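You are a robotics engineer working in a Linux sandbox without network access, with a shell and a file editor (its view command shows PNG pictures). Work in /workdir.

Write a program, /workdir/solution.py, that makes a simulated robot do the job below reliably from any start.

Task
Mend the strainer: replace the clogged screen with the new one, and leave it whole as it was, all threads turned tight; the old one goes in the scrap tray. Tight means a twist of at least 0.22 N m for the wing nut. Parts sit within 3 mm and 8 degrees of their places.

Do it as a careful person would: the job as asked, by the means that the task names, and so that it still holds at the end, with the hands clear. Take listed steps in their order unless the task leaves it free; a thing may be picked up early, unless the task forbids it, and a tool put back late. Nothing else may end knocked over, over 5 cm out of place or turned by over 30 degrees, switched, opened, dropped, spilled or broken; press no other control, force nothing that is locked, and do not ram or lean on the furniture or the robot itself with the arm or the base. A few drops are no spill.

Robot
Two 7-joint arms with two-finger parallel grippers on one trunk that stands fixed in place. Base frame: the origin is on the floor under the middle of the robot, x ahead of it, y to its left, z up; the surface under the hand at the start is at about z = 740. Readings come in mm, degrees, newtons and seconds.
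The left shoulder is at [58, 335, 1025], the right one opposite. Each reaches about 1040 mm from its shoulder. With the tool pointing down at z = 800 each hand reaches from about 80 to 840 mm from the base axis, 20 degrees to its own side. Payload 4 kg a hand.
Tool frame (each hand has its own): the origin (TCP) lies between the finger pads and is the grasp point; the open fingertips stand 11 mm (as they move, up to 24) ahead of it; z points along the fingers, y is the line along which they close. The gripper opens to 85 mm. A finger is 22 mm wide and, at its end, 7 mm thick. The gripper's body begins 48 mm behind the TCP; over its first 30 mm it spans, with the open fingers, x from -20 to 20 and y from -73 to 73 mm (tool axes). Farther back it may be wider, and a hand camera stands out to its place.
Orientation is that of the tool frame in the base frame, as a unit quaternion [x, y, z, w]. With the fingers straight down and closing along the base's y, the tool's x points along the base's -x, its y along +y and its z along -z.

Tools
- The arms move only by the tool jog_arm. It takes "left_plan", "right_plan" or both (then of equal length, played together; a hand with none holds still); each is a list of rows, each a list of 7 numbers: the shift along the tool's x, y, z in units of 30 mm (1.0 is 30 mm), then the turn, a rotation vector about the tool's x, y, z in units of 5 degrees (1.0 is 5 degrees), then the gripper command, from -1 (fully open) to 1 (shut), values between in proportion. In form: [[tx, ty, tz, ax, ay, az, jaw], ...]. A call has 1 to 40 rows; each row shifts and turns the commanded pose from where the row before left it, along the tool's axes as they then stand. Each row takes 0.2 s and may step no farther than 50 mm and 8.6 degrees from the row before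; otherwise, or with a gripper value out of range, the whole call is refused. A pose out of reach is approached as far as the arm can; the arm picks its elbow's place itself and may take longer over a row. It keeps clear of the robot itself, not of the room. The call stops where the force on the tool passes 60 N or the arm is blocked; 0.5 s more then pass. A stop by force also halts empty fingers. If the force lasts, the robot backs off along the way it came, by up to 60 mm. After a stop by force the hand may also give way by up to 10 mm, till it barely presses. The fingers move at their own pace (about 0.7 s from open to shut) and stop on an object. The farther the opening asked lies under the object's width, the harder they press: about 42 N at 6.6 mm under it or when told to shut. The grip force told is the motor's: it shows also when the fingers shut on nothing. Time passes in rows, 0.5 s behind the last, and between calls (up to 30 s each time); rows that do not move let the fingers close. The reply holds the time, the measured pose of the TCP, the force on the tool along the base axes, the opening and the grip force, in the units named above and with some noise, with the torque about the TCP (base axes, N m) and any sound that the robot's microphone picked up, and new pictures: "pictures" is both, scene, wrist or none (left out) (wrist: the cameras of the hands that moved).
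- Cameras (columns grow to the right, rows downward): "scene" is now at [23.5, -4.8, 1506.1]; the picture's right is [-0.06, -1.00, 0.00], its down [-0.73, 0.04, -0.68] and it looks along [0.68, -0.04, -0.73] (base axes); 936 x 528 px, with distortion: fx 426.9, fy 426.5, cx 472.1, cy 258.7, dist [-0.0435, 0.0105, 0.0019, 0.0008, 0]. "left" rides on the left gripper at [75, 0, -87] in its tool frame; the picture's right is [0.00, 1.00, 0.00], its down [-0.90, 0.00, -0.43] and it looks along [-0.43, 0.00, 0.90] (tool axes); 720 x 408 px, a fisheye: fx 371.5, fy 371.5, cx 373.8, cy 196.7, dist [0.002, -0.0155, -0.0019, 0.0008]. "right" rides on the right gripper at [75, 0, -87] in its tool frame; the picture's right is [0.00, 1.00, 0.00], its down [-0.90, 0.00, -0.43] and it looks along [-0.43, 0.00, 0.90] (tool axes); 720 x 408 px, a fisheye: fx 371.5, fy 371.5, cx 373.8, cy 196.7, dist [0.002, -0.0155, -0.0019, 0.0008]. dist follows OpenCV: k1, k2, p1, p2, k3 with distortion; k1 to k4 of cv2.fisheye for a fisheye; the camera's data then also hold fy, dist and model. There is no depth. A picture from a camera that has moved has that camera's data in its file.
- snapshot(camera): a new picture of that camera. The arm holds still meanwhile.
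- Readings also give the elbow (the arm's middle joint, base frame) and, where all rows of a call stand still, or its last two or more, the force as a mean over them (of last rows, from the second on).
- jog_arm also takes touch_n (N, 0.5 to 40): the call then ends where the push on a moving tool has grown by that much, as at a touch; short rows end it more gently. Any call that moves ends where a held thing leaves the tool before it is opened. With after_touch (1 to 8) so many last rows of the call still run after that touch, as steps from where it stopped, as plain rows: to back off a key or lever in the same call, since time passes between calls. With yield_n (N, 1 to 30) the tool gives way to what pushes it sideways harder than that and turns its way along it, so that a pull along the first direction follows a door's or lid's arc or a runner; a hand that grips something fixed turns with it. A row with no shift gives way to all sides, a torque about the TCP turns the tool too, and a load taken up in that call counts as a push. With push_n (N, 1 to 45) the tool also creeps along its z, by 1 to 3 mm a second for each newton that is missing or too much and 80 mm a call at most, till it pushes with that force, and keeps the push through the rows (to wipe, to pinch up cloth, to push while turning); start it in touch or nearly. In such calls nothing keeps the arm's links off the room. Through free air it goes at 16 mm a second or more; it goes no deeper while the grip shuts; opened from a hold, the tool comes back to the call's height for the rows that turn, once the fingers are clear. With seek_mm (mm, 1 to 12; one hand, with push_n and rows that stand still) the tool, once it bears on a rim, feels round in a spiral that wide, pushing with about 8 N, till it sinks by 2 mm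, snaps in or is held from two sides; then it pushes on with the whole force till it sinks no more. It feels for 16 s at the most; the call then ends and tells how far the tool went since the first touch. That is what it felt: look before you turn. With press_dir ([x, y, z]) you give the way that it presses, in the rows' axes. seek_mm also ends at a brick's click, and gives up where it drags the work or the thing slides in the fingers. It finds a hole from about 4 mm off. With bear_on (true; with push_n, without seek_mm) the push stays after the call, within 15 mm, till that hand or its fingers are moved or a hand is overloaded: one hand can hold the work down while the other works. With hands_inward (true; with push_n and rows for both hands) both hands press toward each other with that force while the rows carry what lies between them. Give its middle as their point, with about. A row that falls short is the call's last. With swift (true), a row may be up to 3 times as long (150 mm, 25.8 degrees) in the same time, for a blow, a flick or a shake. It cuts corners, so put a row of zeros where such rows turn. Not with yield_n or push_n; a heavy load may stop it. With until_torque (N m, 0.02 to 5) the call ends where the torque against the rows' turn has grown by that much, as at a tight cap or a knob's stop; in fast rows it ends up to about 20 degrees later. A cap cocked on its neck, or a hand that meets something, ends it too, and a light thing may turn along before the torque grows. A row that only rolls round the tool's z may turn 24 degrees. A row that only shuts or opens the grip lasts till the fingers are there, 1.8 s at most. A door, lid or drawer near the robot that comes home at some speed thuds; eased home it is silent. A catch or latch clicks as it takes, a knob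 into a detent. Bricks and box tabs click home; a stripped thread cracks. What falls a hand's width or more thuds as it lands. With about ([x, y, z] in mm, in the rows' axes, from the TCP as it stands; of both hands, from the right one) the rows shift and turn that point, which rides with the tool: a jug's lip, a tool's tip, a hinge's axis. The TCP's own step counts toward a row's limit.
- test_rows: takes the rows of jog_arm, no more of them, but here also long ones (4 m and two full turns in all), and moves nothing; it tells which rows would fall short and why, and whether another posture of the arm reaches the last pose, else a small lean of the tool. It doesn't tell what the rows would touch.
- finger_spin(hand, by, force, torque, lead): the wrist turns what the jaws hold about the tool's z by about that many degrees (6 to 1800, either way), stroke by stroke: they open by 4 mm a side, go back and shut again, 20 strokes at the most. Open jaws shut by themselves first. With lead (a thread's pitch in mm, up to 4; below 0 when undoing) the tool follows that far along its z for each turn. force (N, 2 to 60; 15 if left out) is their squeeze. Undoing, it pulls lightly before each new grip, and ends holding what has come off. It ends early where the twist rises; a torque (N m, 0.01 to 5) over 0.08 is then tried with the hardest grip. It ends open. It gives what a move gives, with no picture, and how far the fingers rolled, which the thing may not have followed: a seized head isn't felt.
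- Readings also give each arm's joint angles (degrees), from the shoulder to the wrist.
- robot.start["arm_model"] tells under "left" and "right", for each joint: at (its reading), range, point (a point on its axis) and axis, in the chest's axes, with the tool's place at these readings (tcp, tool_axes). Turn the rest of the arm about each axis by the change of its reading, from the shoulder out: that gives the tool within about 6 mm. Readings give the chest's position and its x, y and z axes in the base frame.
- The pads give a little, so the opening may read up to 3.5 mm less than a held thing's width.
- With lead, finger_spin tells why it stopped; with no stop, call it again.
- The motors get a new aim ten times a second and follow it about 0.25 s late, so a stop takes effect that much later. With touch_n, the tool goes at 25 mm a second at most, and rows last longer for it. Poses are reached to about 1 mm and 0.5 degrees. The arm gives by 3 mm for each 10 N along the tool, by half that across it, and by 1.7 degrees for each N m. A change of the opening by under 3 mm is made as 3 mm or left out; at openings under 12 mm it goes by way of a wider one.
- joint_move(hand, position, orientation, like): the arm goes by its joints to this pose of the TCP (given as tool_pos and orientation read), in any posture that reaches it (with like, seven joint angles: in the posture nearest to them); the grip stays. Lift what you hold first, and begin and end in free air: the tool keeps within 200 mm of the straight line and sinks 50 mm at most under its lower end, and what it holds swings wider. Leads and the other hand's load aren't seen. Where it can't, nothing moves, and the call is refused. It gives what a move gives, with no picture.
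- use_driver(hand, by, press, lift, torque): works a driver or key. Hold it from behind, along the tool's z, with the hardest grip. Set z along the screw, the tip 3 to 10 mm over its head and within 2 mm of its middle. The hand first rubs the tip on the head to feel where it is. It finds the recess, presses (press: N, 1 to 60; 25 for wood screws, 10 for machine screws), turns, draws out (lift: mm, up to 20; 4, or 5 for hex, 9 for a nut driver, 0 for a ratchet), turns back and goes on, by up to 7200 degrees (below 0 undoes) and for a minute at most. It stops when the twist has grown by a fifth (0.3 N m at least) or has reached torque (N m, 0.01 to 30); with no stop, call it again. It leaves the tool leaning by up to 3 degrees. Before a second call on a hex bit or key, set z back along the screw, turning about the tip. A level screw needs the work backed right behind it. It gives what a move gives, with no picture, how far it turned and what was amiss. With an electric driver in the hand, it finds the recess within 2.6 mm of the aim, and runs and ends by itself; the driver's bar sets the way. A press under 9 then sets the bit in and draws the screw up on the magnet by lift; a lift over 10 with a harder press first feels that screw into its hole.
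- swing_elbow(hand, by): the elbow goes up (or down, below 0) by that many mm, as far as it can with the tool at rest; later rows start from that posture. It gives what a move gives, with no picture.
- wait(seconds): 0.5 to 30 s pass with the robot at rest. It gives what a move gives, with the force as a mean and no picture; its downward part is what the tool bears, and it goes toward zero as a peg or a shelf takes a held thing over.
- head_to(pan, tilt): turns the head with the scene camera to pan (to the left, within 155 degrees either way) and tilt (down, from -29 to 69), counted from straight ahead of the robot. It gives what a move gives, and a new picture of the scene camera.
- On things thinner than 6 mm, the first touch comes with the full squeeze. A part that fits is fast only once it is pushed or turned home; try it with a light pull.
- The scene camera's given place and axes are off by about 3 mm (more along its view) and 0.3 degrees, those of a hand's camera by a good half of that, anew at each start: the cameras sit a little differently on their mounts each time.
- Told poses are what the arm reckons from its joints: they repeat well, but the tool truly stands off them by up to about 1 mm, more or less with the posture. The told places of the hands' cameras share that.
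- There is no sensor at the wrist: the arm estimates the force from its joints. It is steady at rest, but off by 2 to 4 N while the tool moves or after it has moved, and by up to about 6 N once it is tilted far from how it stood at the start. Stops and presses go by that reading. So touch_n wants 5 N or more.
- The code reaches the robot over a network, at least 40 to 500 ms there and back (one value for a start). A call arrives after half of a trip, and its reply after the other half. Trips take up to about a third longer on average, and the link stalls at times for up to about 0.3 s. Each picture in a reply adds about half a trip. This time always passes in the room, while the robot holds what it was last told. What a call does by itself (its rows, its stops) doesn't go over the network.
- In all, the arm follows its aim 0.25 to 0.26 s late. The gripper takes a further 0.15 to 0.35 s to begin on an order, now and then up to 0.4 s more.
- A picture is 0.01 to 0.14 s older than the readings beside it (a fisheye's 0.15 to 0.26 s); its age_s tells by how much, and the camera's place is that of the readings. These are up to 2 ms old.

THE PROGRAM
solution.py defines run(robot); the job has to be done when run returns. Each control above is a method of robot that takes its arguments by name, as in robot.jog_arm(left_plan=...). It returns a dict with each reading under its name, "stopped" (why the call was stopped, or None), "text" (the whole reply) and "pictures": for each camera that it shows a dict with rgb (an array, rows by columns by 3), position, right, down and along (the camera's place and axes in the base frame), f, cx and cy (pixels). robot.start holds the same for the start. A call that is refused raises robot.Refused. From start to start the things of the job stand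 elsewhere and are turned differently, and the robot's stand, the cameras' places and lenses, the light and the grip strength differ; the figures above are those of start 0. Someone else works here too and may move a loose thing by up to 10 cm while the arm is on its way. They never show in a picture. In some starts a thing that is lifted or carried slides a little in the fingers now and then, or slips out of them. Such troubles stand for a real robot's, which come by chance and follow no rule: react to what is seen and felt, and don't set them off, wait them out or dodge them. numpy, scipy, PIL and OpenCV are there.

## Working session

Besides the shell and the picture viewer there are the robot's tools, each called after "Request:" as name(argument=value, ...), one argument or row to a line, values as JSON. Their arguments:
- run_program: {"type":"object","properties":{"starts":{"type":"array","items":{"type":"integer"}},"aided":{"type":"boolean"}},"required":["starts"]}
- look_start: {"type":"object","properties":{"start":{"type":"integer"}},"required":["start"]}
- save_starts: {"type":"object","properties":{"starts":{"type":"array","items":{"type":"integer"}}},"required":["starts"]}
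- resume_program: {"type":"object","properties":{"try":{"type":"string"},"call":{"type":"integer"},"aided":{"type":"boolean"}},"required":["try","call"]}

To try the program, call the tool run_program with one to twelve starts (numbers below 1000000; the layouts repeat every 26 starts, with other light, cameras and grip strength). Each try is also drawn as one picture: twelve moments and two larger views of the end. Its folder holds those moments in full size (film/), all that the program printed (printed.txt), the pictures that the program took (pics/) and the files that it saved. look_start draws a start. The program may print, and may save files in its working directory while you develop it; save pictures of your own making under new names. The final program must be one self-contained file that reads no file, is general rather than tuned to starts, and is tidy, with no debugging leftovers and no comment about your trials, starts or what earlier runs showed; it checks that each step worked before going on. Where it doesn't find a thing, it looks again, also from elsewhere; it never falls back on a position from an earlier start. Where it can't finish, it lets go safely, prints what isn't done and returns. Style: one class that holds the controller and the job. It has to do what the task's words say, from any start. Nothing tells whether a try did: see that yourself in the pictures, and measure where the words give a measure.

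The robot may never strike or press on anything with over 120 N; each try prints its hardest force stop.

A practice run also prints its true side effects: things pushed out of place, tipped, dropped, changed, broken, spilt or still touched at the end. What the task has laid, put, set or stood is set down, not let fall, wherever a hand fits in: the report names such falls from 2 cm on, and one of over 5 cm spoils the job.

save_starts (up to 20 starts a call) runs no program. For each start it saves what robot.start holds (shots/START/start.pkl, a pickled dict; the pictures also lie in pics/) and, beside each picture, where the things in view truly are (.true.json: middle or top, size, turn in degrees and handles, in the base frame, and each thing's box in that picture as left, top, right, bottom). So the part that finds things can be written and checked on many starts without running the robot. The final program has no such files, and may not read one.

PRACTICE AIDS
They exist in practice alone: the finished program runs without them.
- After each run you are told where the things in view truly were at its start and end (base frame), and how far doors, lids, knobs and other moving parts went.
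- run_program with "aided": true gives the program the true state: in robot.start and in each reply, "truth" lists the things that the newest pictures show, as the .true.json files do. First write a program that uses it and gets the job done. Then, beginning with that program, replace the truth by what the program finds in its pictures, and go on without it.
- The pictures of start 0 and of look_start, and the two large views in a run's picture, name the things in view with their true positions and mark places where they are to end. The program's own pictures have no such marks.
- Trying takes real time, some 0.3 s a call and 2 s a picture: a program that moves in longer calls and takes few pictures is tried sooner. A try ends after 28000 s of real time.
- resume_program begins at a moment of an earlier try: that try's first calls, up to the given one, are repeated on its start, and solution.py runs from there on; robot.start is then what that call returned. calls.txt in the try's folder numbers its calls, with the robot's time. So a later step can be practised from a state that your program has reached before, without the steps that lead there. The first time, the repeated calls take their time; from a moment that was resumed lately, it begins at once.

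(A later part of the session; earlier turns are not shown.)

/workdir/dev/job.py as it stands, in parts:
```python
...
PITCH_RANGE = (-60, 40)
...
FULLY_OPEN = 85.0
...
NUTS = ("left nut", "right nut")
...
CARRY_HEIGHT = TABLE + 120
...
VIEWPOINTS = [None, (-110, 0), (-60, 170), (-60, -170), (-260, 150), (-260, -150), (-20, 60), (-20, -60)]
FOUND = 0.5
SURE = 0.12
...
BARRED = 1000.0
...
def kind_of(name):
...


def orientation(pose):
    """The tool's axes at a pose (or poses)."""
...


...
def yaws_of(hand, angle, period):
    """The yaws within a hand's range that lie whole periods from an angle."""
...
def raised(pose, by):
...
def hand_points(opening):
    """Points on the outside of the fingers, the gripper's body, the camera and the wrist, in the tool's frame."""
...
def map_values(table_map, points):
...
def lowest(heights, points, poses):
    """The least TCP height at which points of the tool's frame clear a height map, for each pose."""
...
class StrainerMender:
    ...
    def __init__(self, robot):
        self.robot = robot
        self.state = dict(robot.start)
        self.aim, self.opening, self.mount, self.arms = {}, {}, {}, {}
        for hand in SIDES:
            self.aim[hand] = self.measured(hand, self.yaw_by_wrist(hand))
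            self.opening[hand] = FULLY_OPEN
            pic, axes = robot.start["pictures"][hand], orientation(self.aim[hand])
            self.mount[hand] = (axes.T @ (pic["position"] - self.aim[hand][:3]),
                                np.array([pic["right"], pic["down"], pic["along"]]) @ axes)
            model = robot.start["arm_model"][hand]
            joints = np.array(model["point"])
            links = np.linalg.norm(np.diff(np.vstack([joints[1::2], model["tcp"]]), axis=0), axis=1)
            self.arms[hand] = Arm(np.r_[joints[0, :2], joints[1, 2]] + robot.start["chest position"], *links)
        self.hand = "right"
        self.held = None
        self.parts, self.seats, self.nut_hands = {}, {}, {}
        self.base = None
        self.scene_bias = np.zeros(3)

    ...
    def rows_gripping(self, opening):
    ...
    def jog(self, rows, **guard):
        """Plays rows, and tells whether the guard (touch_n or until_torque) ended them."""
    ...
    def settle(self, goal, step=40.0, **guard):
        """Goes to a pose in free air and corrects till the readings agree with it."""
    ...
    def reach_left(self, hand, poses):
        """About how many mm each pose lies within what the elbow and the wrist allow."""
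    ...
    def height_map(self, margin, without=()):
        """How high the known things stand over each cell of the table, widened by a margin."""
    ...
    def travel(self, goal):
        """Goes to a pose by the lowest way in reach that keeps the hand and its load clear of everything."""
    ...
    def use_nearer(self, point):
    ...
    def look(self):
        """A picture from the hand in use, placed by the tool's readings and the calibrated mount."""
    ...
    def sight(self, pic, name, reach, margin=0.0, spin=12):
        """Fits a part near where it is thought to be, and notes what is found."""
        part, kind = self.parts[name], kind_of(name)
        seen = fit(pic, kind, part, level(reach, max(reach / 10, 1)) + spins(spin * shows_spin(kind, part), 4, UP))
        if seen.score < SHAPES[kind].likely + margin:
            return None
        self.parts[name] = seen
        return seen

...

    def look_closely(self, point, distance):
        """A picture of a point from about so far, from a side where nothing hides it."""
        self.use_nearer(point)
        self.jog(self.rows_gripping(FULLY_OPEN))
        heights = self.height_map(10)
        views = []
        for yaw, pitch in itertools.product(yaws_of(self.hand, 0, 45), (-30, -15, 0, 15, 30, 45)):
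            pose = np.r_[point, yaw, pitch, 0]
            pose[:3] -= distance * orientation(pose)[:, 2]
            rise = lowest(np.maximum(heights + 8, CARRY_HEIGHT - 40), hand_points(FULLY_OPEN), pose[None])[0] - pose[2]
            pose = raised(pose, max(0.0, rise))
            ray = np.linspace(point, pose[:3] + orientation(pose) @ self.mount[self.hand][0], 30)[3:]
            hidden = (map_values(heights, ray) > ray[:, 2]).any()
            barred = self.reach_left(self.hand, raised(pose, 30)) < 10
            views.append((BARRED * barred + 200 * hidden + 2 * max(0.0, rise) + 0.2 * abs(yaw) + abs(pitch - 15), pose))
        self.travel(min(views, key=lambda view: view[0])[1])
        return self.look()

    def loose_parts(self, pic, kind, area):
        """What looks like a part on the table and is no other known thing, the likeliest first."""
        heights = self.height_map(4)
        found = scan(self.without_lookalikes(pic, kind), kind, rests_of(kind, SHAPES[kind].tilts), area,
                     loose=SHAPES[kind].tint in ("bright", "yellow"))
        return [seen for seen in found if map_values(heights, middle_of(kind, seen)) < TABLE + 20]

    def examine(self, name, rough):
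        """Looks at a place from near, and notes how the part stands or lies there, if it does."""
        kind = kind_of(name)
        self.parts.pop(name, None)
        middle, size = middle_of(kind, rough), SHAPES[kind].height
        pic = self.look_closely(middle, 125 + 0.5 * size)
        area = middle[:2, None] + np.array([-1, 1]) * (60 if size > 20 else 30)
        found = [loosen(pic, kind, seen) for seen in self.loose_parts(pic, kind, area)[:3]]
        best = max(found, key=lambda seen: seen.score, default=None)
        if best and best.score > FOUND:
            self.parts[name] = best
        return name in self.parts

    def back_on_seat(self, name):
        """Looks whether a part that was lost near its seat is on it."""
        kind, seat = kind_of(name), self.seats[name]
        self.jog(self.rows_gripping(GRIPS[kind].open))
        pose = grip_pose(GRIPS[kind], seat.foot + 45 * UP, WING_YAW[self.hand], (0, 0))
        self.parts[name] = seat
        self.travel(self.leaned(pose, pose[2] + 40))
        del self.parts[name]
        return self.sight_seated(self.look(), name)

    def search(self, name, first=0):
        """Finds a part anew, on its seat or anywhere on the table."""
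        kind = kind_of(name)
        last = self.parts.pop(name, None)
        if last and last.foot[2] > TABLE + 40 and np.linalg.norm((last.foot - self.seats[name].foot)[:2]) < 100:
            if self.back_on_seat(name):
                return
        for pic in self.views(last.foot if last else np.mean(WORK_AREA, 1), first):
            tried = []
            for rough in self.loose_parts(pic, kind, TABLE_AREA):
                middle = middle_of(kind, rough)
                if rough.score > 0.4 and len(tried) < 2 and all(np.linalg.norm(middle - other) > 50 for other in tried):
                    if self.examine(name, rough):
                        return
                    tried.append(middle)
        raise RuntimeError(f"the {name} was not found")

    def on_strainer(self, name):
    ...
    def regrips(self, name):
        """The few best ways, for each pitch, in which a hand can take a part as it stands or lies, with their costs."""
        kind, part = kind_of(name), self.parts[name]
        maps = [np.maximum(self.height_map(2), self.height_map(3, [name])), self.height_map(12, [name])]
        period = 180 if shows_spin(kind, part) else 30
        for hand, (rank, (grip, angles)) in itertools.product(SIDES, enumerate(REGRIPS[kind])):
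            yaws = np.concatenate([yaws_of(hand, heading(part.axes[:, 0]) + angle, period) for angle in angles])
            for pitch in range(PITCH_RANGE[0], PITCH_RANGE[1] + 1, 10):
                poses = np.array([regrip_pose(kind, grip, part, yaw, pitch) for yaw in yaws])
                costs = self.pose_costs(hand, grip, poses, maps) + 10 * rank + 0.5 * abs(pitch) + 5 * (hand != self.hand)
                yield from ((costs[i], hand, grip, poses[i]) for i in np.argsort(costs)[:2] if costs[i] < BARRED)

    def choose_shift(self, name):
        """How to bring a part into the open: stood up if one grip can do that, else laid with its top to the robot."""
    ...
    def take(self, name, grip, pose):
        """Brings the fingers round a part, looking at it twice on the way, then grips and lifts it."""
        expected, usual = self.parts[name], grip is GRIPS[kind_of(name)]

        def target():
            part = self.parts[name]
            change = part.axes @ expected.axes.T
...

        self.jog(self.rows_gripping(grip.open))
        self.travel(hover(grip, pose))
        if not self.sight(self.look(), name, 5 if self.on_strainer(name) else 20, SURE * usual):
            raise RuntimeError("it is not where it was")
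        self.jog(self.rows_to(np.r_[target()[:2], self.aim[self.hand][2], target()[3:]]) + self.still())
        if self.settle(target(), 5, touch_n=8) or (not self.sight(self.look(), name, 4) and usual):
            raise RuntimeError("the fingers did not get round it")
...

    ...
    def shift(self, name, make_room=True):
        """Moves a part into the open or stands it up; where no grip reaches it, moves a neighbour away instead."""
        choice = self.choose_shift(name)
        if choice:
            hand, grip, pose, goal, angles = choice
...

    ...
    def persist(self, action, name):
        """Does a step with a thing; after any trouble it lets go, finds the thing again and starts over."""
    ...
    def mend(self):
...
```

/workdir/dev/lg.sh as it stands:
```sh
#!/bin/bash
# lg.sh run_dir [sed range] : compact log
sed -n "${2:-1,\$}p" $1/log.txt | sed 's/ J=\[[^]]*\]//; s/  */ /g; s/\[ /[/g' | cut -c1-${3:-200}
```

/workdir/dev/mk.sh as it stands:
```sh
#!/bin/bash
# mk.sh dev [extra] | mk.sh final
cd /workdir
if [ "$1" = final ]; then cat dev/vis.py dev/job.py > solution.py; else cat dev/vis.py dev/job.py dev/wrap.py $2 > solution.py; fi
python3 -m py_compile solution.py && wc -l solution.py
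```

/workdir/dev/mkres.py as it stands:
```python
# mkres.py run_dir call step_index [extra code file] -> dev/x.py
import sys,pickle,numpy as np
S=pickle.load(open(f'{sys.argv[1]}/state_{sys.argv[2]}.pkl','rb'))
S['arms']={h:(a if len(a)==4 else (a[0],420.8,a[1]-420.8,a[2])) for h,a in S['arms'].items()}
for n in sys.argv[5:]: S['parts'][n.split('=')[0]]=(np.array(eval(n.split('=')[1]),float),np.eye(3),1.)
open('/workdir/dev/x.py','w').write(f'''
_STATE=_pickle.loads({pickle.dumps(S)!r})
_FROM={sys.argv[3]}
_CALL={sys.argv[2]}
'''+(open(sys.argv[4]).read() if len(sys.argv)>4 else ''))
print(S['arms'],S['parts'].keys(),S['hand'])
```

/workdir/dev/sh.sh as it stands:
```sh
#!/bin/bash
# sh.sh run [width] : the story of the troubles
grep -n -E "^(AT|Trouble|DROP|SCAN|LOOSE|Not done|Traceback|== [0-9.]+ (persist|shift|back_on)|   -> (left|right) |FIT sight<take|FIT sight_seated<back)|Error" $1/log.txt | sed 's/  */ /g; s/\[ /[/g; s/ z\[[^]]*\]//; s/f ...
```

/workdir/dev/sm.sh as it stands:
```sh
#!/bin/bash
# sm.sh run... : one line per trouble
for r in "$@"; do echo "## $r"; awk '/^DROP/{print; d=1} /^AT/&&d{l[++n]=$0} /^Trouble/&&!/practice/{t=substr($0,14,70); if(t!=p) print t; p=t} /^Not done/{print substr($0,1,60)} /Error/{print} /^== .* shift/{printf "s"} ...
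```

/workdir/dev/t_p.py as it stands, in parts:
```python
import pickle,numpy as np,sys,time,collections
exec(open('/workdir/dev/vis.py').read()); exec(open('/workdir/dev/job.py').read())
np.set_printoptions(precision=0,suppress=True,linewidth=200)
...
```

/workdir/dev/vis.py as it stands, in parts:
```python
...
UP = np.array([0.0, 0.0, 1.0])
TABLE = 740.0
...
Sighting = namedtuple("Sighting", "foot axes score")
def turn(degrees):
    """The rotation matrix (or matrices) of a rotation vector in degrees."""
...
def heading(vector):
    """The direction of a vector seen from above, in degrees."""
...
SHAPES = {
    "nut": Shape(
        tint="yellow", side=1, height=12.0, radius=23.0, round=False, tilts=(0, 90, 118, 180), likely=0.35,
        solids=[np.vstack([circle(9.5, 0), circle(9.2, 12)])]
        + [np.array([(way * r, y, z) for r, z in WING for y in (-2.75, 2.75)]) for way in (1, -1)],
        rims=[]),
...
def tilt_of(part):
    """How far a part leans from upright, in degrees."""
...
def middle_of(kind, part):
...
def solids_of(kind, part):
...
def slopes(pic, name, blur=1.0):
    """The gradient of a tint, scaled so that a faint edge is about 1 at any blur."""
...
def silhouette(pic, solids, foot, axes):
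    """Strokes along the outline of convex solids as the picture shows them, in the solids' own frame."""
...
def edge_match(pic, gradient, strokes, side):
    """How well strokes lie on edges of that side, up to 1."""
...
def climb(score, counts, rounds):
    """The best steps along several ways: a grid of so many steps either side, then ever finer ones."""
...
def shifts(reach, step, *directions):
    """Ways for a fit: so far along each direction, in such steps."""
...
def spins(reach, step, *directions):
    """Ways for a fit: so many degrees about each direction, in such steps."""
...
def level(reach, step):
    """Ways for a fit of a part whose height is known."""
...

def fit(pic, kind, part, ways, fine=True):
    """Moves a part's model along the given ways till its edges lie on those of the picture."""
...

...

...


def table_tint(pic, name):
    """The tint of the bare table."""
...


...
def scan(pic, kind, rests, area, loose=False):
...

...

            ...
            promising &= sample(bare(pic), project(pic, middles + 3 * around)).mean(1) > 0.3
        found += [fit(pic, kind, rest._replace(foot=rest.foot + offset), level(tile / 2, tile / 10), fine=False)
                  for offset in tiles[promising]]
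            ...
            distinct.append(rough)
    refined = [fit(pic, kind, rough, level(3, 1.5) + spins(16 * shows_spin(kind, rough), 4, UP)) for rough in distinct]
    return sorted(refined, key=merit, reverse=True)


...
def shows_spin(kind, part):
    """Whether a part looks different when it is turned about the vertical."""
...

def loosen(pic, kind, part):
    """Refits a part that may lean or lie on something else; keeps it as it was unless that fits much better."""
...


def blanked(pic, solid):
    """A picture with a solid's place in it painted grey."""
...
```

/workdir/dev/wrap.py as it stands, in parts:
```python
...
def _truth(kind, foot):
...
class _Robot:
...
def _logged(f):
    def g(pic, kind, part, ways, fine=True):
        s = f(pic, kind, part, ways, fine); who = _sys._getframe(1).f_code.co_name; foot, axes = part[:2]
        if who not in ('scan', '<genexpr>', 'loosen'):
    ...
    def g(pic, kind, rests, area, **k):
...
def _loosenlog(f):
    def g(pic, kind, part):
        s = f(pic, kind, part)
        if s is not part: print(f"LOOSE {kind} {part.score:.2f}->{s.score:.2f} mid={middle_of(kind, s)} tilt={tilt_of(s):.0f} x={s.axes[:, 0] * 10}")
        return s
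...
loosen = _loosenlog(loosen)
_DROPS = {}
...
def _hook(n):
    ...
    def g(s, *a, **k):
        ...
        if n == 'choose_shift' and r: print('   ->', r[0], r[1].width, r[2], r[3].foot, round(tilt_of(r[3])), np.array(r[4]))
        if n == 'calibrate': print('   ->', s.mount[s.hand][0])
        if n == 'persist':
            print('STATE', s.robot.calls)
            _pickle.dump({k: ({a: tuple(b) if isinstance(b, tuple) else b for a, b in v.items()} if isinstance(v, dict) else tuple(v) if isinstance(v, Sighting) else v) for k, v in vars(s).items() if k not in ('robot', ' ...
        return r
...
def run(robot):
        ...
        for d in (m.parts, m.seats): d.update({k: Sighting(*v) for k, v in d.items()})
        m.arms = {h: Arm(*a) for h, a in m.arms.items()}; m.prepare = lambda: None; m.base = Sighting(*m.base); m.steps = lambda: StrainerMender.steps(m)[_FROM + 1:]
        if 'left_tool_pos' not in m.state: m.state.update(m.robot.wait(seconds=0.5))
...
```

```bash
cd /workdir && st(){ n=$(grep -n "$2" runs/$1/log.txt | head -1 | cut -d: -f1); dev/lg.sh runs/$1 $((n-$3)),$n 200 | grep -E "^(AT|SCAN|LOOSE|FIT| -> (left|right))" | sed 's/ z\[[^]]*\]//; s/foot=\[[^]]*\] //; s/\.0\b//g'; echo; }; st 026_start121 "Trouble with the ring: it is not where" 18; st 026_start120 "Trouble with the ring: it is not where" 18;  st 026_start123 "Trouble with the housing: it is not where" 20; st 026_start120 "Trouble with the housing: it is not where" 20; st 026_start116 "Trouble with the ring: it is not seen where" 50
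```

```text
SCAN pic 48 ring 0.76*1.00@[503 42 744]t0h0 0.61*1.00@[491 42 760]t90h91 0.61*1.00@[491 42 760]t90h-85 0.34*0.99@[489 40 760]t90h125 T=[503, 41, 744] yaw -87 tilt 180
LOOSE ring 0.61->0.80 mid=[490.9 41.7 759.9] tilt=108 x=[-0.1 10. -0. ]
 -> left 37 [490.9 41.7 774.8 180.4 0. 0. ] [394.3 119.7 761.3] 108 [0.4 0. 0. ]
FIT sight<take pic49 ring 0.28 d=[6.2 -11.7 0. ] hd=104.9 tilt=108 mid=[497. 31.1 759.9] T=[503, 41, 744] yaw -87 tilt 180

AT #366 new screen [630, -12, 905] yaw -64 tilt 1
FIT measure_held<insert pic72 new screen 0.68 d=[-0.3 -0.3 0.1] hd=-0.5 tilt=1 mid=[629.7 -11.3 904.9] T=[630, -12, 905] yaw -64 tilt 1
AT #371 new screen [630, -11, 835] yaw -64 tilt 0
FIT sight_seated<insert pic73 new screen 0.78 d=[0.1 0.1 -11.5] hd=89.7 tilt=0 mid=[630.2 -10.5 835. ] T=[630, -11, 835] yaw -64 tilt 0
FIT sight<take pic74 ring 0.02 d=[-9. -4.5 0. ] hd=89.2 tilt=0 mid=[491.2 -25.7 744.5] T=[462, 37, 744] yaw -87 tilt 0

SCAN pic 42 housing 0.70*1.00@[435 89 767]t90h-86 0.60*0.95@[403 87 795]t180h99 0.48*0.97@[426 85 795]t180h69 0.33*0.95@[435 88 767]t90h91 T=[436, 89, 766] yaw -90 tilt 89
SCAN pic 43 housing 0.55*0.99@[436 88 767]t90h-86 0.37*0.86@[404 85 795]t180h96 0.32*0.97@[435 89 767]t90h89 0.25*0.87@[470 90 767]t90h91 T=[436, 89, 766] yaw -90 tilt 89
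LOOSE housing 0.55->0.70 mid=[436.4 89.2 766. ] tilt=88 x=[-0. -9.8 1.9]
LOOSE housing 0.55->0.70 mid=[436.4 89.2 766. ] tilt=88 x=[-0. -9.8 1.9]
 -> left 47.5 [437.8 89.1 772.1 -0.1 30. 0. ] [410.3 79.6 740.2] 0 [59.9 -58. 0. ]
FIT sight<take pic44 housing 0.25 d=[1.7 -0.6 0. ] hd=-90.9 tilt=88 mid=[438.1 89.3 766. ] T=[436, 89, 766] yaw -90 tilt 89

SCAN pic 98 housing 0.57*0.98@[532 -289 767]t90h69 0.38*0.96@[581 -309 795]t180h62 0.37*0.93@[669 -237 767]t90h55 0.44*0.78@[655 -11 795]t180h90 T=[536, -290, 766] yaw -109 til
SCAN pic 99 housing 0.52*0.94@[536 -290 767]t90h72 0.47*0.83@[538 -282 767]t90h63 0.35*0.96@[535 -291 767]t90h-108 0.27*0.89@[510 -281 767]t90h-108 T=[536, -290, 766] yaw -109 
LOOSE housing 0.52->0.73 mid=[534.1 -289.9 767.9] tilt=91 x=[3.2 9.3 1.8]
LOOSE housing 0.47->0.73 mid=[534. -289.9 768.5] tilt=92 x=[3.2 9.3 1.8]
 -> right 47.5 [521.3 -285.6 775.3 -199. 30. 0. ] [428.8 -309.6 740.7] 2 [-229. -60. 0.]
FIT sight<take pic100 housing 0.16 d=[5.2 -2.3 0. ] hd=71.2 tilt=92 mid=[539.3 -292.1 768.5] T=[536, -290, 766] yaw -109 tilt 89

FIT sight<take pic52 new screen 0.23 d=[-1.1 1.8 0. ] hd=-114.8 tilt=78 mid=[420.3 47.3 768.4] T=[428, 53, 760] yaw 53 tilt 90
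AT #278 new screen [412, 59, 783] yaw 120 tilt 0
SCAN pic 53 new screen 0.84*1.00@[411 59 784]t0h0 0.40*0.84@[434 61 759]t90h-86 0.36*0.84@[441 61 759]t90h94 0.30*0.84@[429 44 759]t90h-125 T=[412, 59, 783] yaw 120 tilt 0
 -> left 37 [491.5 -62.5 774.7 -0.6 0. 0. ] [394.2 -110.3 761.4] 111 [179.4 0. 0. ]
FIT sight<take pic54 ring 0.69 d=[5. 0.2 0. ] hd=92.8 tilt=111 mid=[496.5 -62. 759.8] T=[504, -62, 744] yaw -52 tilt 180
FIT sight<take pic55 ring 0.37 d=[-2.3 3.1 0. ] hd=72.1 tilt=111 mid=[494. -60.4 759.8] T=[504, -62, 744] yaw -52 tilt 180
SCAN pic 56 ring 
```

```bash
cd /workdir && python3 - <<'E'
s=open('dev/vis.py').read()
old=s[s.index("def fit(pic, kind, part, ways, fine=True):"):s.index("def table_tint(")]
s=s.replace(old,'''def cues(pic, kind, part):
    """The edges that a picture should show of a part: strokes in the part's frame, their side and their weight."""
    shape = SHAPES[kind]
    sight_line = pic["position"] - (part.foot + shape.height * part.axes[:, 2])
    top_shows = part.axes[:, 2] @ sight_line > 0.55 * np.linalg.norm(sight_line)
    return [(silhouette(pic, shape.solids, part.foot, part.axes), shape.side, 1.0)] + shape.rims * int(top_shows)


def fit(pics, kind, part, ways, fine=True):
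    """Moves a part's model along the given ways till its edges lie on those of the pictures."""
    shape = SHAPES[kind]
    steps, counts = np.array([way for way, _ in ways]), np.array([count for _, count in ways])
    pivot = shape.height / 2 * UP
    distance = np.linalg.norm(pics[0]["position"] - part.foot - 2 * part.axes @ pivot)
    coarse_blur = max(1.0, round(1.2 * np.linalg.norm(steps[0, :3]) * pics[0]["f"] / distance) / 2)
    for blur, rounds in ((coarse_blur, 3), (1.0, 7))[:1 + fine]:
        middle = middle_of(kind, part)
        expected = [(pic, slopes(pic, shape.tint, blur), cues(pic, kind, part)) for pic in pics]

        def score(grid):
            moves = grid @ steps
            turned = (turn(moves[:, 3:]) @ part.axes).transpose(0, 2, 1)[:, None]
            shifted = (middle + moves[:, :3])[:, None, None]
            return np.mean([np.average([edge_match(pic, gradient, (strokes - pivot) @ turned + shifted, side)
                                        for strokes, side, _ in edges], 0, [weight for _, _, weight in edges])
                            for pic, gradient, edges in expected], 0)

        best, value = climb(score, counts, rounds)
        axes = turn((best @ steps)[3:]) @ part.axes
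        part = Sighting(middle + (best @ steps)[:3] - axes @ pivot, axes, value)
        steps, counts = steps / 2, np.minimum(counts, 1)
    return part


''')
s=s.replace("fit(pic, kind, rest._replace","fit([pic], kind, rest._replace").replace("fit(pic, kind, rough,","fit([pic], kind, rough,")
old=s[s.index("def loosen("):s.index("def blanked(")]
s=s.replace(old,'''def loosen(pics, kind, part):
    """Refits a part to pictures from two sides. If it leans or lies on something, that has to fit clearly better."""
    flat = free = fit(pics, kind, part, level(4, 2) + spins(8 * shows_spin(kind, part), 4, UP))
    ray = middle_of(kind, part) - pics[0]["position"]
    free = fit(pics, kind, free, level(2, 2) + shifts(20, 2, -ray / np.linalg.norm(ray)))
    for _ in range(3):
        tilt_axes = free.axes.T[:2 if SHAPES[kind].round else 3]
        free = fit(pics, kind, free, shifts(2, 2, *np.eye(3)) + spins(5, 5, *tilt_axes))
    gap = np.vstack(solids_of(kind, free))[:, 2].min() - TABLE
    if gap < -4 or free.score < flat.score + 0.07:
        return flat
    return Sighting(free.foot - gap * (gap < 3) * UP, free.axes, free.score - 0.07)


''')
open('dev/vis.py','w').write(s)

s=open('dev/job.py').read()
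s=s.replace("fit(pic, kind,","fit([pic], kind,")
old=s[s.index("    def look_closely(self"):s.index("    def loose_parts(")]
s=s.replace(old,'''    def look_closely(self, point, distance):
        """Two pictures of a point from about so far, from different sides where nothing hides it."""
        self.use_nearer(point)
        self.jog(self.rows_gripping(FULLY_OPEN))
        heights = self.height_map(10)
        poses = np.array([np.r_[point, yaw, pitch, 0] for yaw in yaws_of(self.hand, 0, 45) for pitch in range(-45, 46, 15)])
        axes = orientation(poses)
        poses[:, :3] -= distance * axes[..., 2]
        floor = lowest(np.maximum(heights + 8, CARRY_HEIGHT - 40), hand_points(FULLY_OPEN), poses)
        rise = np.maximum(0, floor - poses[:, 2])
        poses[:, 2] += rise
        rays = np.linspace(point, poses[:, :3] + axes @ self.mount[self.hand][0], 30)[3:]
        hidden = (map_values(heights, rays) > rays[..., 2]).any(0)
        costs = BARRED * (self.reach_left(self.hand, raised(poses, 30)) < 10) + 200 * hidden + 2 * rise
        sides = (rays[-1] - point) / np.linalg.norm(rays[-1] - point, axis=1, keepdims=True)
        first = np.argmin(costs + 0.2 * np.abs(poses[:, 3]) + np.abs(poses[:, 4] - 15))
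        second = np.argmin(costs + 1500 * np.maximum(0, sides @ sides[first] - 0.8) + 0.2 * np.abs(poses - poses[first])[:, 3])
        for pose in poses[[first, second]]:
            self.travel(pose)
            yield self.look()

''')
old=s[s.index("        pic = self.look_closely(middle"):s.index("    def back_on_seat")]
s=s.replace(old,'''        pics = list(self.look_closely(middle, 125 + 0.5 * size))
        area = middle[:2, None] + np.array([-1, 1]) * (60 if size > 20 else 30)
        found = [loosen(pics, kind, seen) for pic in pics for seen in self.loose_parts(pic, kind, area)[:2]]
        best = max(found, key=lambda seen: seen.score, default=None)
        if best and best.score > FOUND:
            self.parts[name] = self.examined = best
        return name in self.parts

''')
s=s.replace("        self.base = None\n","        self.base = self.examined = None\n")
s=s.replace('''            yaws = np.concatenate([yaws_of(hand, heading(part.axes[:, 0]) + angle, period) for angle in angles])
            for pitch in range(PITCH_RANGE[0], PITCH_RANGE[1] + 1, 10):
''','''            yaws = np.concatenate([yaws_of(hand, heading(part.axes[:, 0]) + angle, period) for angle in angles])
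            if abs(turn(yaws[0] * UP)[:, 1] @ part.axes[:, 2]) > 0.4:
                continue
            for pitch in range(PITCH_RANGE[0], PITCH_RANGE[1] + 1, 10):
''')
s=s.replace('''        if not self.sight(self.look(), name, 5 if self.on_strainer(name) else 20, SURE * usual):
            raise''','''        if usual and not self.sight(self.look(), name, 5 if self.on_strainer(name) else 20, SURE):
            raise''')
s=s.replace('''        if self.settle(target(), 5, touch_n=8) or (not self.sight(self.look(), name, 4) and usual):''','''        if self.settle(target(), 5, touch_n=8) or (usual and not self.sight(self.look(), name, 4)):''')
s=s.replace('''        choice = self.choose_shift(name)
        if choice:''','''        if self.parts[name] is not self.examined and not self.examine(name, self.parts[name]):
            raise RuntimeError("it is not where it was")
        choice = self.choose_shift(name)
        if choice:''')
open('dev/job.py','w').write(s)

s=open('dev/wrap.py').read()
s=s.replace("""    def g(pic, kind, part, ways, fine=True):
        s = f(pic, kind, part, ways, fine);""","""    def g(pics, kind, part, ways, fine=True):
        s = f(pics, kind, part, ways, fine); pic = pics[0];""")
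s=s.replace("""        if s is not part: print(f"LOOSE {kind} {part.score:.2f}->{s.score:.2f} mid={middle_of(kind, s)} tilt={tilt_of(s):.0f} x={s.axes[:, 0] * 10}")""","""        print(f"LOOSE {kind} {part.score:.2f}->{s.score:.2f} mid={middle_of(kind, s).round()} tilt={tilt_of(s):.0f} h={heading(s.axes[:, 0]):.0f} xz={s.axes[2, 0]:.2f}")""")
s=s.replace("        if n == 'calibrate':","        if n == 'examine': print('EXAM', a[0], *([f'{s.examined.score:.2f}', middle_of(kind_of(a[0]), s.examined), f't{tilt_of(s.examined):.0f} h{heading(s.examined.axes[:, 0]):.0f}'] if r else ['none']), _truth(kind_of(a[0]), a[1].foot))\n        if n == 'calibrate':")
s=s.replace("if k not in ('robot', 'state', 'steps', 'prepare')}","if k not in ('robot', 'state', 'steps', 'prepare', 'examined')}").replace("m.prepare = lambda: None;","m.examined = None;")
open('dev/wrap.py','w').write(s)
E
sed -i 's/(AT|Trouble|DROP|SCAN|LOOSE|/(AT|Trouble|DROP|EXAM|/' dev/sh.sh; grep -n "def raised" -A3 dev/job.py; grep -n "def take" -A22 dev/job.py; for r in 116 118 119 120 121 122 123; do echo $r $(grep -n "^STATE\|^DROP" runs/026_start$r/log.txt | sed 's/[0-9]*://' | tr -d "(),'" | tr '\n' ' '); done
```

```text
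102:def raised(pose, by):
103-    return pose + np.r_[0, 0, by, 0, 0, 0]
104-
105-
648:    def take(self, name, grip, pose):
649-        """Brings the fingers round a part, looking at it twice on the way, then grips and lifts it."""
650-        expected, usual = self.parts[name], grip is GRIPS[kind_of(name)]
651-
652-        def target():
653-            part = self.parts[name]
654-            change = part.axes @ expected.axes.T
655-            return np.r_[part.foot + change @ (pose[:3] - expected.foot), pose[3] + heading(change[:, 0]), pose[4:]]
656-
657-        self.jog(self.rows_gripping(grip.open))
658-        self.travel(hover(grip, pose))
659-        if usual and not self.sight(self.look(), name, 5 if self.on_strainer(name) else 20, SURE):
660-            raise RuntimeError("it is not where it was")
661-        self.jog(self.rows_to(np.r_[target()[:2], self.aim[self.hand][2], target()[3:]]) + self.still())
662-        if self.settle(target(), 5, touch_n=8) or (usual and not self.sight(self.look(), name, 4)):
663-            raise RuntimeError("the fingers did not get round it")
664-        self.settle(target())
665-        self.jog(self.rows_gripping(grip.shut) + self.still())
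666-        self.note_held(name, grip, self.parts[name])
667-        self.lift()
668-
669-    def fetch(self, name, goal):
670-        """Picks a part up by its usual grip, first standing it up in the open if need be, and brings it over a goal."""
116 STATE 31 STATE 116 STATE 204 STATE 222 DROP ring set_aside 5 16 STATE 278 STATE 323 STATE 340 STATE 362 STATE 380 STATE 400 DROP left nut install 2 15 STATE 628 DROP right nut install 13 15 STATE 767 STATE 779 STATE 790
118 STATE 31 DROP left nut set_aside 13 30 STATE 258
119 STATE 30 STATE 115 DROP right nut set_aside 4 28 STATE 336 STATE 354 STATE 375 STATE 394 STATE 413 DROP ring install 7 20 STATE 496
120 STATE 31 STATE 116 DROP right nut set_aside 19 30 STATE 245 STATE 260 STATE 274 DROP old screen scrap 6 25 STATE 315 STATE 355 STATE 371 STATE 449 DROP housing install 4 20 STATE 530
121 STATE 31 STATE 120 DROP right nut set_aside 16 28 STATE 208 STATE 223 DROP ring set_aside 7 21 STATE 302
122 STATE 33 STATE 134 STATE 216 STATE 232 STATE 249 DROP old screen scrap 11 28 STATE 335 STATE 356 STATE 372 DROP housing install 4 17 STATE 410 STATE 511 DROP right nut install 6 15 STATE 720 STATE 730 STATE 742
123 STATE 32 STATE 126 STATE 212 DROP housing set_aside 5 14 STATE 293
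```

```bash
cd /workdir && cat > dev/e14.py <<'E'
_DROPS.update({('ring','set_aside'):[0.35],('old screen','scrap'):[0.3]})
def _test(m):
    for w,a,n in m.steps()[:2]: m.persist(a,n)
E
python3 dev/mkres.py runs/026_start121 223 3 dev/e14.py >/dev/null && dev/mk.sh dev dev/x.py
```

```text
1416 solution.py
```

Request:
resume_program(
  try="026_start121",
  call=223,
  aided=true,
)

```text
start 121: the program ran to its end; ended at 728 s after 103 calls; force stops 0; side effects: none; picture: runs/027_start121/film.png
truly, at the start (base frame, mm): new screen middle [505.0, 130.0, 783.0], turned -58.0 degrees; strainer housing middle [630.0, 40.0, 847.0], turned -90.0 degrees; wing nut middle [630.0, 102.0, 914.0], turned -90.0 degrees; wing nut middle [630.0, -22.0, 914.0], turned -90.0 degrees; scrap tray top [680.0, -220.0, 744.0], turned -90.0 degrees
truly, at the end (base frame, mm): new screen middle [505.0, 130.0, 783.0], turned -58.0 degrees; screen gasket middle [521.0, 38.0, 744.0], turned -94.0 degrees; strainer housing middle [429.0, -46.0, 795.0], turned -87.0 degrees; wing nut middle [530.0, 259.0, 752.0], turned -91.0 degrees; wing nut middle [702.0, -44.0, 752.0], turned 5.0 degrees; clogged screen middle [680.0, -221.0, 787.0], turned -164.0 degrees; scrap tray top [680.0, -220.0, 744.0], turned -90.0 degrees; scrap tray middle [680.0, -220.0, 757.0], turned -90.0 degrees; leaflet middle [910.0, -255.0, 873.0], turned -95.0 degrees
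```

```bash
cd /workdir && grep -E "^(SCAN|LOOSE|EXAM|DROP|Trouble|   -> (left|right))" runs/027_start121/log.txt | sed 's/  */ /g; s/\[ /[/g; s/ z\[[^]]*\]//; s/\.0\b//g' | cut -c1-150
cat > dev/e13.py <<'E'
def _test(m):
    rng = np.random.default_rng(int(abs(m.state['left_tool_pos'][0] * 10 + m.state['right_tool_pos'][2] * 1000)))
    keys = [(n, 'set_aside') for n in (*NUTS, 'housing', 'ring')] + [('old screen', 'scrap')] + [(n, 'install') for n in (*NUTS, 'housing', 'ring', 'new screen')]
    for i in rng.permutation(len(keys))[:5]: _DROPS[keys[i]] = [rng.uniform(0.1, 0.9)]
    print('PLAN', _DROPS)
    m.mend()
E
dev/mk.sh dev dev/e13.py
```

```text
DROP ('ring', 'set_aside') 7 21
Trouble with the ring: practice drop.
SCAN pic 3 ring 0.72*0.89@[517 38 744]t0h0 0.68*0.86@[508 38 760]t90h97 0.68*0.86@[508 38 760]t90h-83 0.50*0.90@[510 38 760]t90h125 T=[520, 38, 744] y
SCAN pic 5 ring 0.78*1.00@[520 39 744]t0h0 0.62*1.00@[509 38 760]t90h91 0.62*1.00@[509 38 760]t90h-85 0.35*1.00@[507 37 760]t90h125 T=[520, 38, 744] y
LOOSE ring 0.78->0.76 mid=[520. 39. 744.] tilt=0 h=0 xz=0.00
LOOSE ring 0.62->0.41 mid=[509. 38. 760.] tilt=90 h=91 xz=0.00
SCAN pic 5 ring 0.75*1.00@[520 39 744]t0h0 0.36*0.80@[520 45 760]t90h6 0.36*0.80@[520 45 760]t90h-174 0.27*0.89@[518 42 760]t90h145 T=[520, 38, 744] y
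LOOSE ring 0.75->0.76 mid=[520. 39. 744.] tilt=0 h=0 xz=0.00
LOOSE ring 0.36->0.35 mid=[520. 47. 760.] tilt=104 h=-16 xz=-0.04
EXAM ring 0.76 [520.2 38.7 744.5] t0 h0 T=[520, 38, 744] yaw -90 tilt 0
DROP ('old screen', 'scrap') 7 25
Trouble with the old screen: practice drop.
SCAN pic 8 old screen 0.50*0.94@[420 38 784]t0h0 0.48*0.91@[452 38 759]t90h88 0.47*0.91@[440 39 759]t90h-93 0.41*0.90@[442 38 784]t0h0 T=[444, 38, 760
SCAN pic 10 old screen 0.54*0.96@[444 39 759]t90h-94 0.48*0.95@[455 38 759]t90h86 0.40*0.92@[474 39 759]t90h89 0.39*0.91@[466 39 759]t90h-90 T=[444, 3
LOOSE old screen 0.54->0.54 mid=[444. 39. 759.] tilt=90 h=-94 xz=0.00
LOOSE old screen 0.53->0.54 mid=[444. 39. 759.] tilt=90 h=-94 xz=0.00
SCAN pic 10 old screen 0.54*1.00@[444 39 759]t90h-94 0.36*1.00@[447 39 759]t90h86 0.29*1.00@[470 37 759]t90h86 0.27*1.00@[468 37 759]t90h-95 T=[444, 3
LOOSE old screen 0.54->0.54 mid=[444. 39. 759.] tilt=90 h=-94 xz=0.00
LOOSE old screen 0.52->0.54 mid=[444. 39. 759.] tilt=90 h=-94 xz=0.00
EXAM old screen 0.54 [443.9 38.9 759.4] t90 h-94 T=[444, 38, 760] yaw -95 tilt 90
 -> left 38.5 [465.3 37.4 767.6 -4.2 -20. 0. ] [433.4 226.5 759.4] 90 [-4.2 -20. 0. ]
SCAN pic 12 old screen 0.61*1.00@[390 226 759]t90h-94 0.55*1.00@[401 225 759]t90h85 0.34*1.00@[377 228 784]t0h0 0.33*1.00@[408 225 759]t90h-94 T=[390,
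LOOSE old screen 0.61->0.58 mid=[390. 226. 759.] tilt=90 h=-94 xz=0.00
LOOSE old screen 0.60->0.58 mid=[390. 226. 759.] tilt=90 h=-94 xz=0.00
SCAN pic 12 old screen 0.56*1.00@[390 226 759]t90h-94 0.44*1.00@[402 226 759]t90h86 0.26*1.00@[384 227 784]t0h0 0.25*1.00@[416 224 784]t0h0 T=[390, 22
LOOSE old screen 0.56->0.58 mid=[390. 226. 759.] tilt=90 h=-94 xz=0.00
LOOSE old screen 0.44->0.49 mid=[402. 225. 759.] tilt=90 h=86 xz=0.00
EXAM old screen 0.58 [389.7 226.3 759.4] t90 h-94 T=[390, 226, 760] yaw -95 tilt 90
 -> right 38.5 [373.9 227.5 767. -4.4 30. 0. ] [390. 229.7 740. ] 0 [-64.4 -60. 0. ]
SCAN pic 14 old screen 0.63*1.00@[390 229 784]t0h0 0.32*1.00@[411 231 759]t90h-85 0.29*1.00@[417 227 759]t90h86 0.22*1.00@[411 236 759]t90h-70 T=[391,
LOOSE old screen 0.63->0.56 mid=[391. 229. 784.] tilt=0 h=0 xz=0.00
LOOSE old screen 0.32->0.17 mid=[411. 231. 759.] tilt=90 h=-82 xz=0.00
SCAN pic 14 old screen 0.52*1.00@[391 229 784]t0h0 0.18*1.00@[368 226 759]t90h96 0.18*1.00@[368 233 759]t90h83 0.17*1.00@[404 229 759]t90h94 T=[391, 2
LOOSE old screen 0.52->0.56 mid=[391. 229. 784.] tilt=0 h=0 xz=0.00
LOOSE old screen 0.18->0.15 mid=[369. 226. 759.] tilt=90 h=96 xz=0.00
EXAM old screen 0.56 [391. 229.1 783.5] t0 h0 T=[391, 229, 783] yaw -164 tilt 0
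1415 solution.py
```

```bash
cd /workdir && sed -i 's/^FOUND = 0.5/FOUND = 0.45/; s/if rough.score > 0.4 and/if rough.score > FOUND - 0.1 and/' dev/job.py && dev/mk.sh dev dev/e13.py
```

```text
1415 solution.py
```

Request:
run_program(
  starts=[124,125,126,127,128,129,130,131],
  aided=true,
)

```text
start 124: the program ran to its end; ended at 1906 s after 788 calls; force stops 0; side effects: none; picture: runs/028_start124/film.png
truly, at the start (base frame, mm): new screen middle [520.0, 83.0, 783.0], turned 142.0 degrees; strainer housing middle [630.0, 90.0, 847.0], turned -90.0 degrees; wing nut middle [630.0, 152.0, 914.0], turned -90.0 degrees; wing nut middle [630.0, 28.0, 914.0], turned -90.0 degrees; scrap tray top [598.0, -56.0, 744.0], turned -35.0 degrees; scrap tray middle [598.0, -56.0, 757.0], turned -35.0 degrees
truly, at the end (base frame, mm): strainer housing middle [630.0, 89.0, 847.0], turned 90.0 degrees; wing nut middle [630.0, 152.0, 914.0], turned 61.0 degrees; wing nut middle [630.0, 28.0, 914.0], turned 60.0 degrees; clogged screen middle [603.0, -70.0, 787.0], turned -96.0 degrees; scrap tray top [607.0, -72.0, 744.0], turned -37.0 degrees
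Trouble with the right nut: stopped in row 2 (left hand): the held thing left the tool; th
Trouble with the old screen: stopped in row 7 (left hand): the arm was blocked (hand on so
Trouble with the right nut: it is not where it was.
Trouble with the right nut: the fingers did not get round it.

start 125: the program ran to its end; ended at 1373 s after 430 calls; force stops 0; side effects: strainer old was dropped, not set down; picture: runs/028_start125/film.png
truly, at the start (base frame, mm): new screen middle [589.0, 233.0, 783.0], turned -140.0 degrees; strainer housing middle [680.0, 90.0, 847.0], turned -90.0 degrees; wing nut middle [680.0, 152.0, 914.0], turned -90.0 degrees; wing nut middle [680.0, 28.0, 914.0], turned -90.0 degrees; scrap tray top [694.0, -70.0, 744.0], turned -20.0 degrees
truly, at the end (base frame, mm): new screen middle [589.0, 233.0, 783.0], turned -140.0 degrees; screen gasket middle [490.0, -100.0, 744.0], turned -90.0 degrees; strainer housing middle [420.0, 280.0, 795.0], turned -90.0 degrees; wing nut middle [446.0, 109.0, 752.0], turned -159.0 degrees; wing nut middle [531.0, 20.0, 752.0], turned -90.0 degrees; clogged screen middle [1073.0, 256.0, 759.0], turned -166.0 degrees; scrap tray top [694.0, -70.0, 744.0], turned -20.0 degrees
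Trouble with the old screen: the old screen was not found.
Trouble with the old screen: the old screen was not found.
Trouble with the old screen: the old screen was not found.
Trouble with the old screen: the old screen was not found.

start 126: the program ran to its end; ended at 3725 s after 932 calls; force stops 0; side effects: none; picture: runs/028_start126/film.png
truly, at the start (base frame, mm): new screen middle [741.0, 102.0, 783.0], turned -164.0 degrees; strainer housing middle [630.0, -10.0, 847.0], turned -90.0 degrees; wing nut middle [630.0, 52.0, 914.0], turned -90.0 degrees; wing nut middle [630.0, -72.0, 914.0], turned -90.0 degrees; scrap tray top [680.0, -270.0, 744.0], turned -90.0 degrees
truly, at the end (base frame, mm): new screen middle [845.0, 9.0, 759.0], turned -102.0 degrees; screen gasket middle [496.0, -5.0, 744.0], turned -76.0 degrees; strainer housing middle [420.0, -10.0, 795.0], turned -91.0 degrees; wing nut middle [531.0, 150.0, 752.0], turned -91.0 degrees; wing nut middle [521.0, -160.0, 752.0], turned -90.0 degrees; clogged screen middle [681.0, -271.0, 787.0], turned -84.0 degrees; scrap tray top [680.0, -270.0, 744.0], turned -90.0 degrees
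Trouble with the new screen: the fingers did not get round it.
Trouble with the new screen: the fingers did not get round it.
Trouble with the new screen: the new screen was not found.
Trouble with the new screen: the new screen was not found.

start 127: the program ran to its end; ended at 402 s after 185 calls; force stops 0; side effects: none; picture: runs/028_start127/film.png
truly, at the start (base frame, mm): new screen middle [763.0, 140.0, 783.0], turned -61.0 degrees; strainer housing middle [680.0, 240.0, 847.0], turned -90.0 degrees; wing nut middle [680.0, 302.0, 914.0], turned -90.0 degrees; wing nut middle [680.0, 178.0, 914.0], turned -90.0 degrees; scrap tray top [730.0, -20.0, 744.0], turned -90.0 degrees
truly, at the end (base frame, mm): new screen middle [763.0, 140.0, 783.0], turned -61.0 degrees; strainer housing middle [680.0, 240.0, 847.0], turned -90.0 degrees; wing nut middle [442.0, 406.0, 752.0], turned 31.0 degrees; wing nut middle [680.0, 178.0, 915.0], turned -3.0 degrees; scrap tray top [730.0, -20.0, 744.0], turned -90.0 degrees; fill tube middle [585.0, -790.0, 828.0], turned -90.0 degrees
Trouble with the right nut: a pose was out of reach.
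Trouble with the right nut: a pose was out of reach.
Trouble with the right nut: a pose was out of reach.
Trouble with the right nut: a pose was out of reach.

start 128: the program ran to its end; ended at 615 s after 285 calls; force stops 0; side effects: none; picture: runs/028_start128/film.png
truly, at the start (base frame, mm): new screen middle [642.0, 323.0, 783.0], turned -91.0 degrees; strainer housing middle [680.0, 140.0, 847.0], turned -90.0 degrees; wing nut middle [680.0, 202.0, 914.0], turned -90.0 degrees; wing nut middle [680.0, 78.0, 914.0], turned -90.0 degrees; scrap tray top [730.0, -120.0, 744.0], turned -90.0 degrees
truly, at the end (base frame, mm): new screen middle [642.0, 323.0, 783.0], turned -91.0 degrees; strainer housing middle [680.0, 140.0, 847.0], turned -90.0 degrees; wing nut middle [529.0, 208.0, 752.0], turned -90.0 degrees; wing nut middle [622.0, 55.0, 749.0], turned -156.0 degrees; scrap tray top [730.0, -120.0, 744.0], turned -90.0 degrees
Trouble with the right nut: no grip reaches it.
Trouble with the right nut: no grip reaches it.
Trouble with the right nut: no grip reaches it.
Trouble with the right nut: no grip reaches it.

start 129: the program ran to its end; ended at 4631 s after 929 calls; force stops 0; side effects: strainer housing is still touched; picture: runs/028_start129/film.png
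truly, at the start (base frame, mm): new screen middle [518.0, 64.0, 783.0], turned -42.0 degrees; strainer housing middle [630.0, -10.0, 847.0], turned -90.0 degrees; wing nut middle [630.0, 52.0, 914.0], turned -90.0 degrees; wing nut middle [630.0, -72.0, 914.0], turned -90.0 degrees; scrap tray top [680.0, -270.0, 744.0], turned -90.0 degrees
truly, at the end (base frame, mm): new screen middle [518.0, 64.0, 783.0], turned -42.0 degrees; screen gasket middle [630.0, -10.0, 871.0], turned -90.0 degrees; strainer housing middle [208.0, -58.0, 767.0], turned -119.0 degrees; wing nut middle [530.0, 198.0, 752.0], turned -4.0 degrees; wing nut middle [520.0, -161.0, 752.0], turned -90.0 degrees; clogged screen middle [630.0, -10.0, 835.0], turned -90.0 degrees; scrap tray top [680.0, -270.0, 744.0], turned -90.0 degrees
Trouble with the housing: the housing was not found.
Trouble with the housing: the housing was not found.
Trouble with the housing: the housing was not found.
Trouble with the housing: the housing was not found.

start 130: the program ran to its end; ended at 1410 s after 507 calls; force stops 0; side effects: none; picture: runs/028_start130/film.png
truly, at the start (base frame, mm): new screen middle [575.0, 32.0, 783.0], turned 59.0 degrees; strainer housing middle [680.0, 40.0, 847.0], turned -90.0 degrees; wing nut middle [680.0, 102.0, 914.0], turned -90.0 degrees; wing nut middle [680.0, -22.0, 914.0], turned -90.0 degrees; scrap tray top [730.0, -220.0, 744.0], turned -90.0 degrees
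truly, at the end (base frame, mm): new screen middle [680.0, 39.0, 835.0], turned 85.0 degrees; screen gasket middle [680.0, 40.0, 871.0], turned -89.0 degrees; strainer housing middle [454.0, 181.0, 766.0], turned -22.0 degrees; wing nut middle [610.0, 128.0, 752.0], turned -16.0 degrees; wing nut middle [510.0, -100.0, 752.0], turned -136.0 degrees; clogged screen middle [729.0, -220.0, 787.0], turned -90.0 degrees; scrap tray top [730.0, -220.0, 744.0], turned -90.0 degrees
Trouble with the housing: a pose was out of reach.
Trouble with the housing: a pose was out of reach.
Trouble with the housing: a pose was out of reach.
Trouble with the housing: a pose was out of reach.

start 131: the program ran to its end; ended at 1535 s after 532 calls; force stops 0; side effects: none; picture: runs/028_start131/film.png
truly, at the start (base frame, mm): new screen middle [502.0, 215.0, 783.0], turned 39.0 degrees; strainer housing middle [630.0, -10.0, 847.0], turned -90.0 degrees; wing nut middle [630.0, 52.0, 914.0], turned -90.0 degrees; wing nut middle [630.0, -72.0, 914.0], turned -90.0 degrees; scrap tray top [684.0, -151.0, 744.0], turned -163.0 degrees
truly, at the end (base frame, mm): new screen middle [550.0, -83.0, 760.0], turned 17.0 degrees; screen gasket middle [510.0, 179.0, 744.0], turned -27.0 degrees; strainer housing middle [450.0, -241.0, 795.0], turned -88.0 degrees; wing nut middle [390.0, 150.0, 752.0], turned -91.0 degrees; wing nut middle [514.0, -87.0, 752.0], turned 75.0 degrees; clogged screen middle [684.0, -152.0, 787.0], turned -99.0 degrees; scrap tray top [684.0, -151.0, 744.0], turned -163.0 degrees
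Trouble with the ring: it is not where it was.
Trouble with the new screen: no grip reaches it.
Trouble with the new screen: no grip reaches it.
Trouble with the new screen: no grip reaches it.
```

```bash
cd /workdir; dev/sm.sh runs/028_start12{4,5,6,7,8,9} runs/028_start13{0,1} | cut -c1-520; for r in 127 130; do grep -n "out of reach, app" runs/028_start$r/log.txt | head -2 | sed 's/F=.*J=/J=/; s/  */ /g' | cut -c1-330; done;  grep -n "blocked" runs/028_start124/log.txt | head -1 | sed 's/  */ /g' | cut -c1-400
```

```text
## runs/028_start124
DROP right nut, set_aside 5 30;sthe right nut: stopped in row 2 left hand: the held thing left the t;DROP ring, set_aside 8 16;DROP old screen, scrap 2 17;the old screen: stopped in row 7 left hand: the arm was blocked han;DROP housing, install 7 16;ssthe right nut: it is not where it was.;sDROP right nut, install 4 17;sthe right nut: the fingers did not get round it.;ssthe right nut: stopped in row 4 left hand: the held thing left the t;s

## runs/028_start125
JDROP left nut, set_aside 9 30;DROP old screen, scrap 2 22;the old screen: the old screen was not found.;Not done: scrap the old screen, fit the new screen, fit the ;

## runs/028_start126
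DROP ring, set_aside 8 20;DROP old screen, scrap 5 25;DROP new screen, install 5 13;sthe new screen: the fingers did not get round it.;sthe new screen: the new screen was not found.;Not done: fit the new screen, fit the ring, fit the housing,;

## runs/028_start127
DROP left nut, set_aside 3 30;sthe right nut: a pose was out of reach.;Not done: set aside the right nut, set aside the housing, se;

## runs/028_start128
DROP right nut, set_aside 3 30;sthe right nut: no grip reaches it.;ssssssNot done: set aside the right nut, set aside the housing, se;

## runs/028_start129
DROP left nut, set_aside 13 30;ssDROP housing, set_aside 13 15;the housing: the housing was not found.;Not done: set aside the housing, set aside the ring, scrap t;

## runs/028_start130
DROP left nut, set_aside 9 30;DROP right nut, set_aside 25 30;sDROP new screen, install 3 11;sDROP housing, install 2 16;ssthe housing: a pose was out of reach.;JssssNot done: fit the housing, screw on the left nut, screw on t;

## runs/028_start131
JDROP right nut, set_aside 17 30;DROP ring, set_aside 9 16;sDROP old screen, scrap 4 20;sDROP new screen, install 14 22;ssthe ring: it is not where it was.;ssssssssthe new screen: no grip reaches it.;ssssssNot done: fit the new screen, fit the ring, fit the housing,;

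225: #160 372.0 unscrew<g l10 [680.5 177.7 930.1 190.1 0. 0.2] d=[ 1.1 1.4 0.1 -94.9] J=[36, 69, 92, 49, 104, -104, -175] ['left hand out of reach, approached as far as the arm can: row 5 (row 5: joint 7 at its end (1 is at the shoulder); short by 0.0 mm and 6.0 degrees)']
230: #162 374.3 let_go<g l4 [679.2 176.2 945.2 189.6 0. 0.1] d=[ -1.3 -1.5 -14.9 -0.5] J=[36, 71, 101, 47, 95, -110, -175] ['left hand out of reach, approached as far as the arm can: row 2 (row 2: joint 7 at its end (1 is at the shoulder); short by 4.0 mm and 0.0 degrees)']
621: #421 1050.1 settle<<genexpr> l25 [393.7 134.2 825.8 205.1 -59.8 0.3] d=[ 0.2 -0.9 34.4 -0. ] J=[93, 52, 27, 130, 75, 38, -174] ["left hand out of reach, approached as far as the arm can: row 18 (row 18: the arm would meet the robot's body; short by 5.0 mm and 0.0 degrees)"]
632: #424 1057.4 settle<<genexpr> l25 [393.9 134.9 827.1 205.2 -59.8 0.3] d=[ 0.3 -0.3 35.6 0.1] J=[93, 52, 26, 131, 75, 39, -174] ["left hand out of reach, approached as far as the arm can: row 18 (row 18: the arm would meet the robot's body; short by 5.0 mm and 0.0 degrees)"]
406: #292 678.4 travel<bring l7 [607.2 62.9 931.6 47. 3.3 0.6] d=[ 12.1 122.6 -0.4 6.9] F=[-1.6, 2.0, -2.4] Tz=-0.04 w=60.5 g=0.1 J=[17, 48, -24, 57, 21, 77, 94] ['stops so far: 1', 'stopped in row 7 (left hand): the arm was blocked (hand on something outside); the commanded pose is now the measured one']
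```

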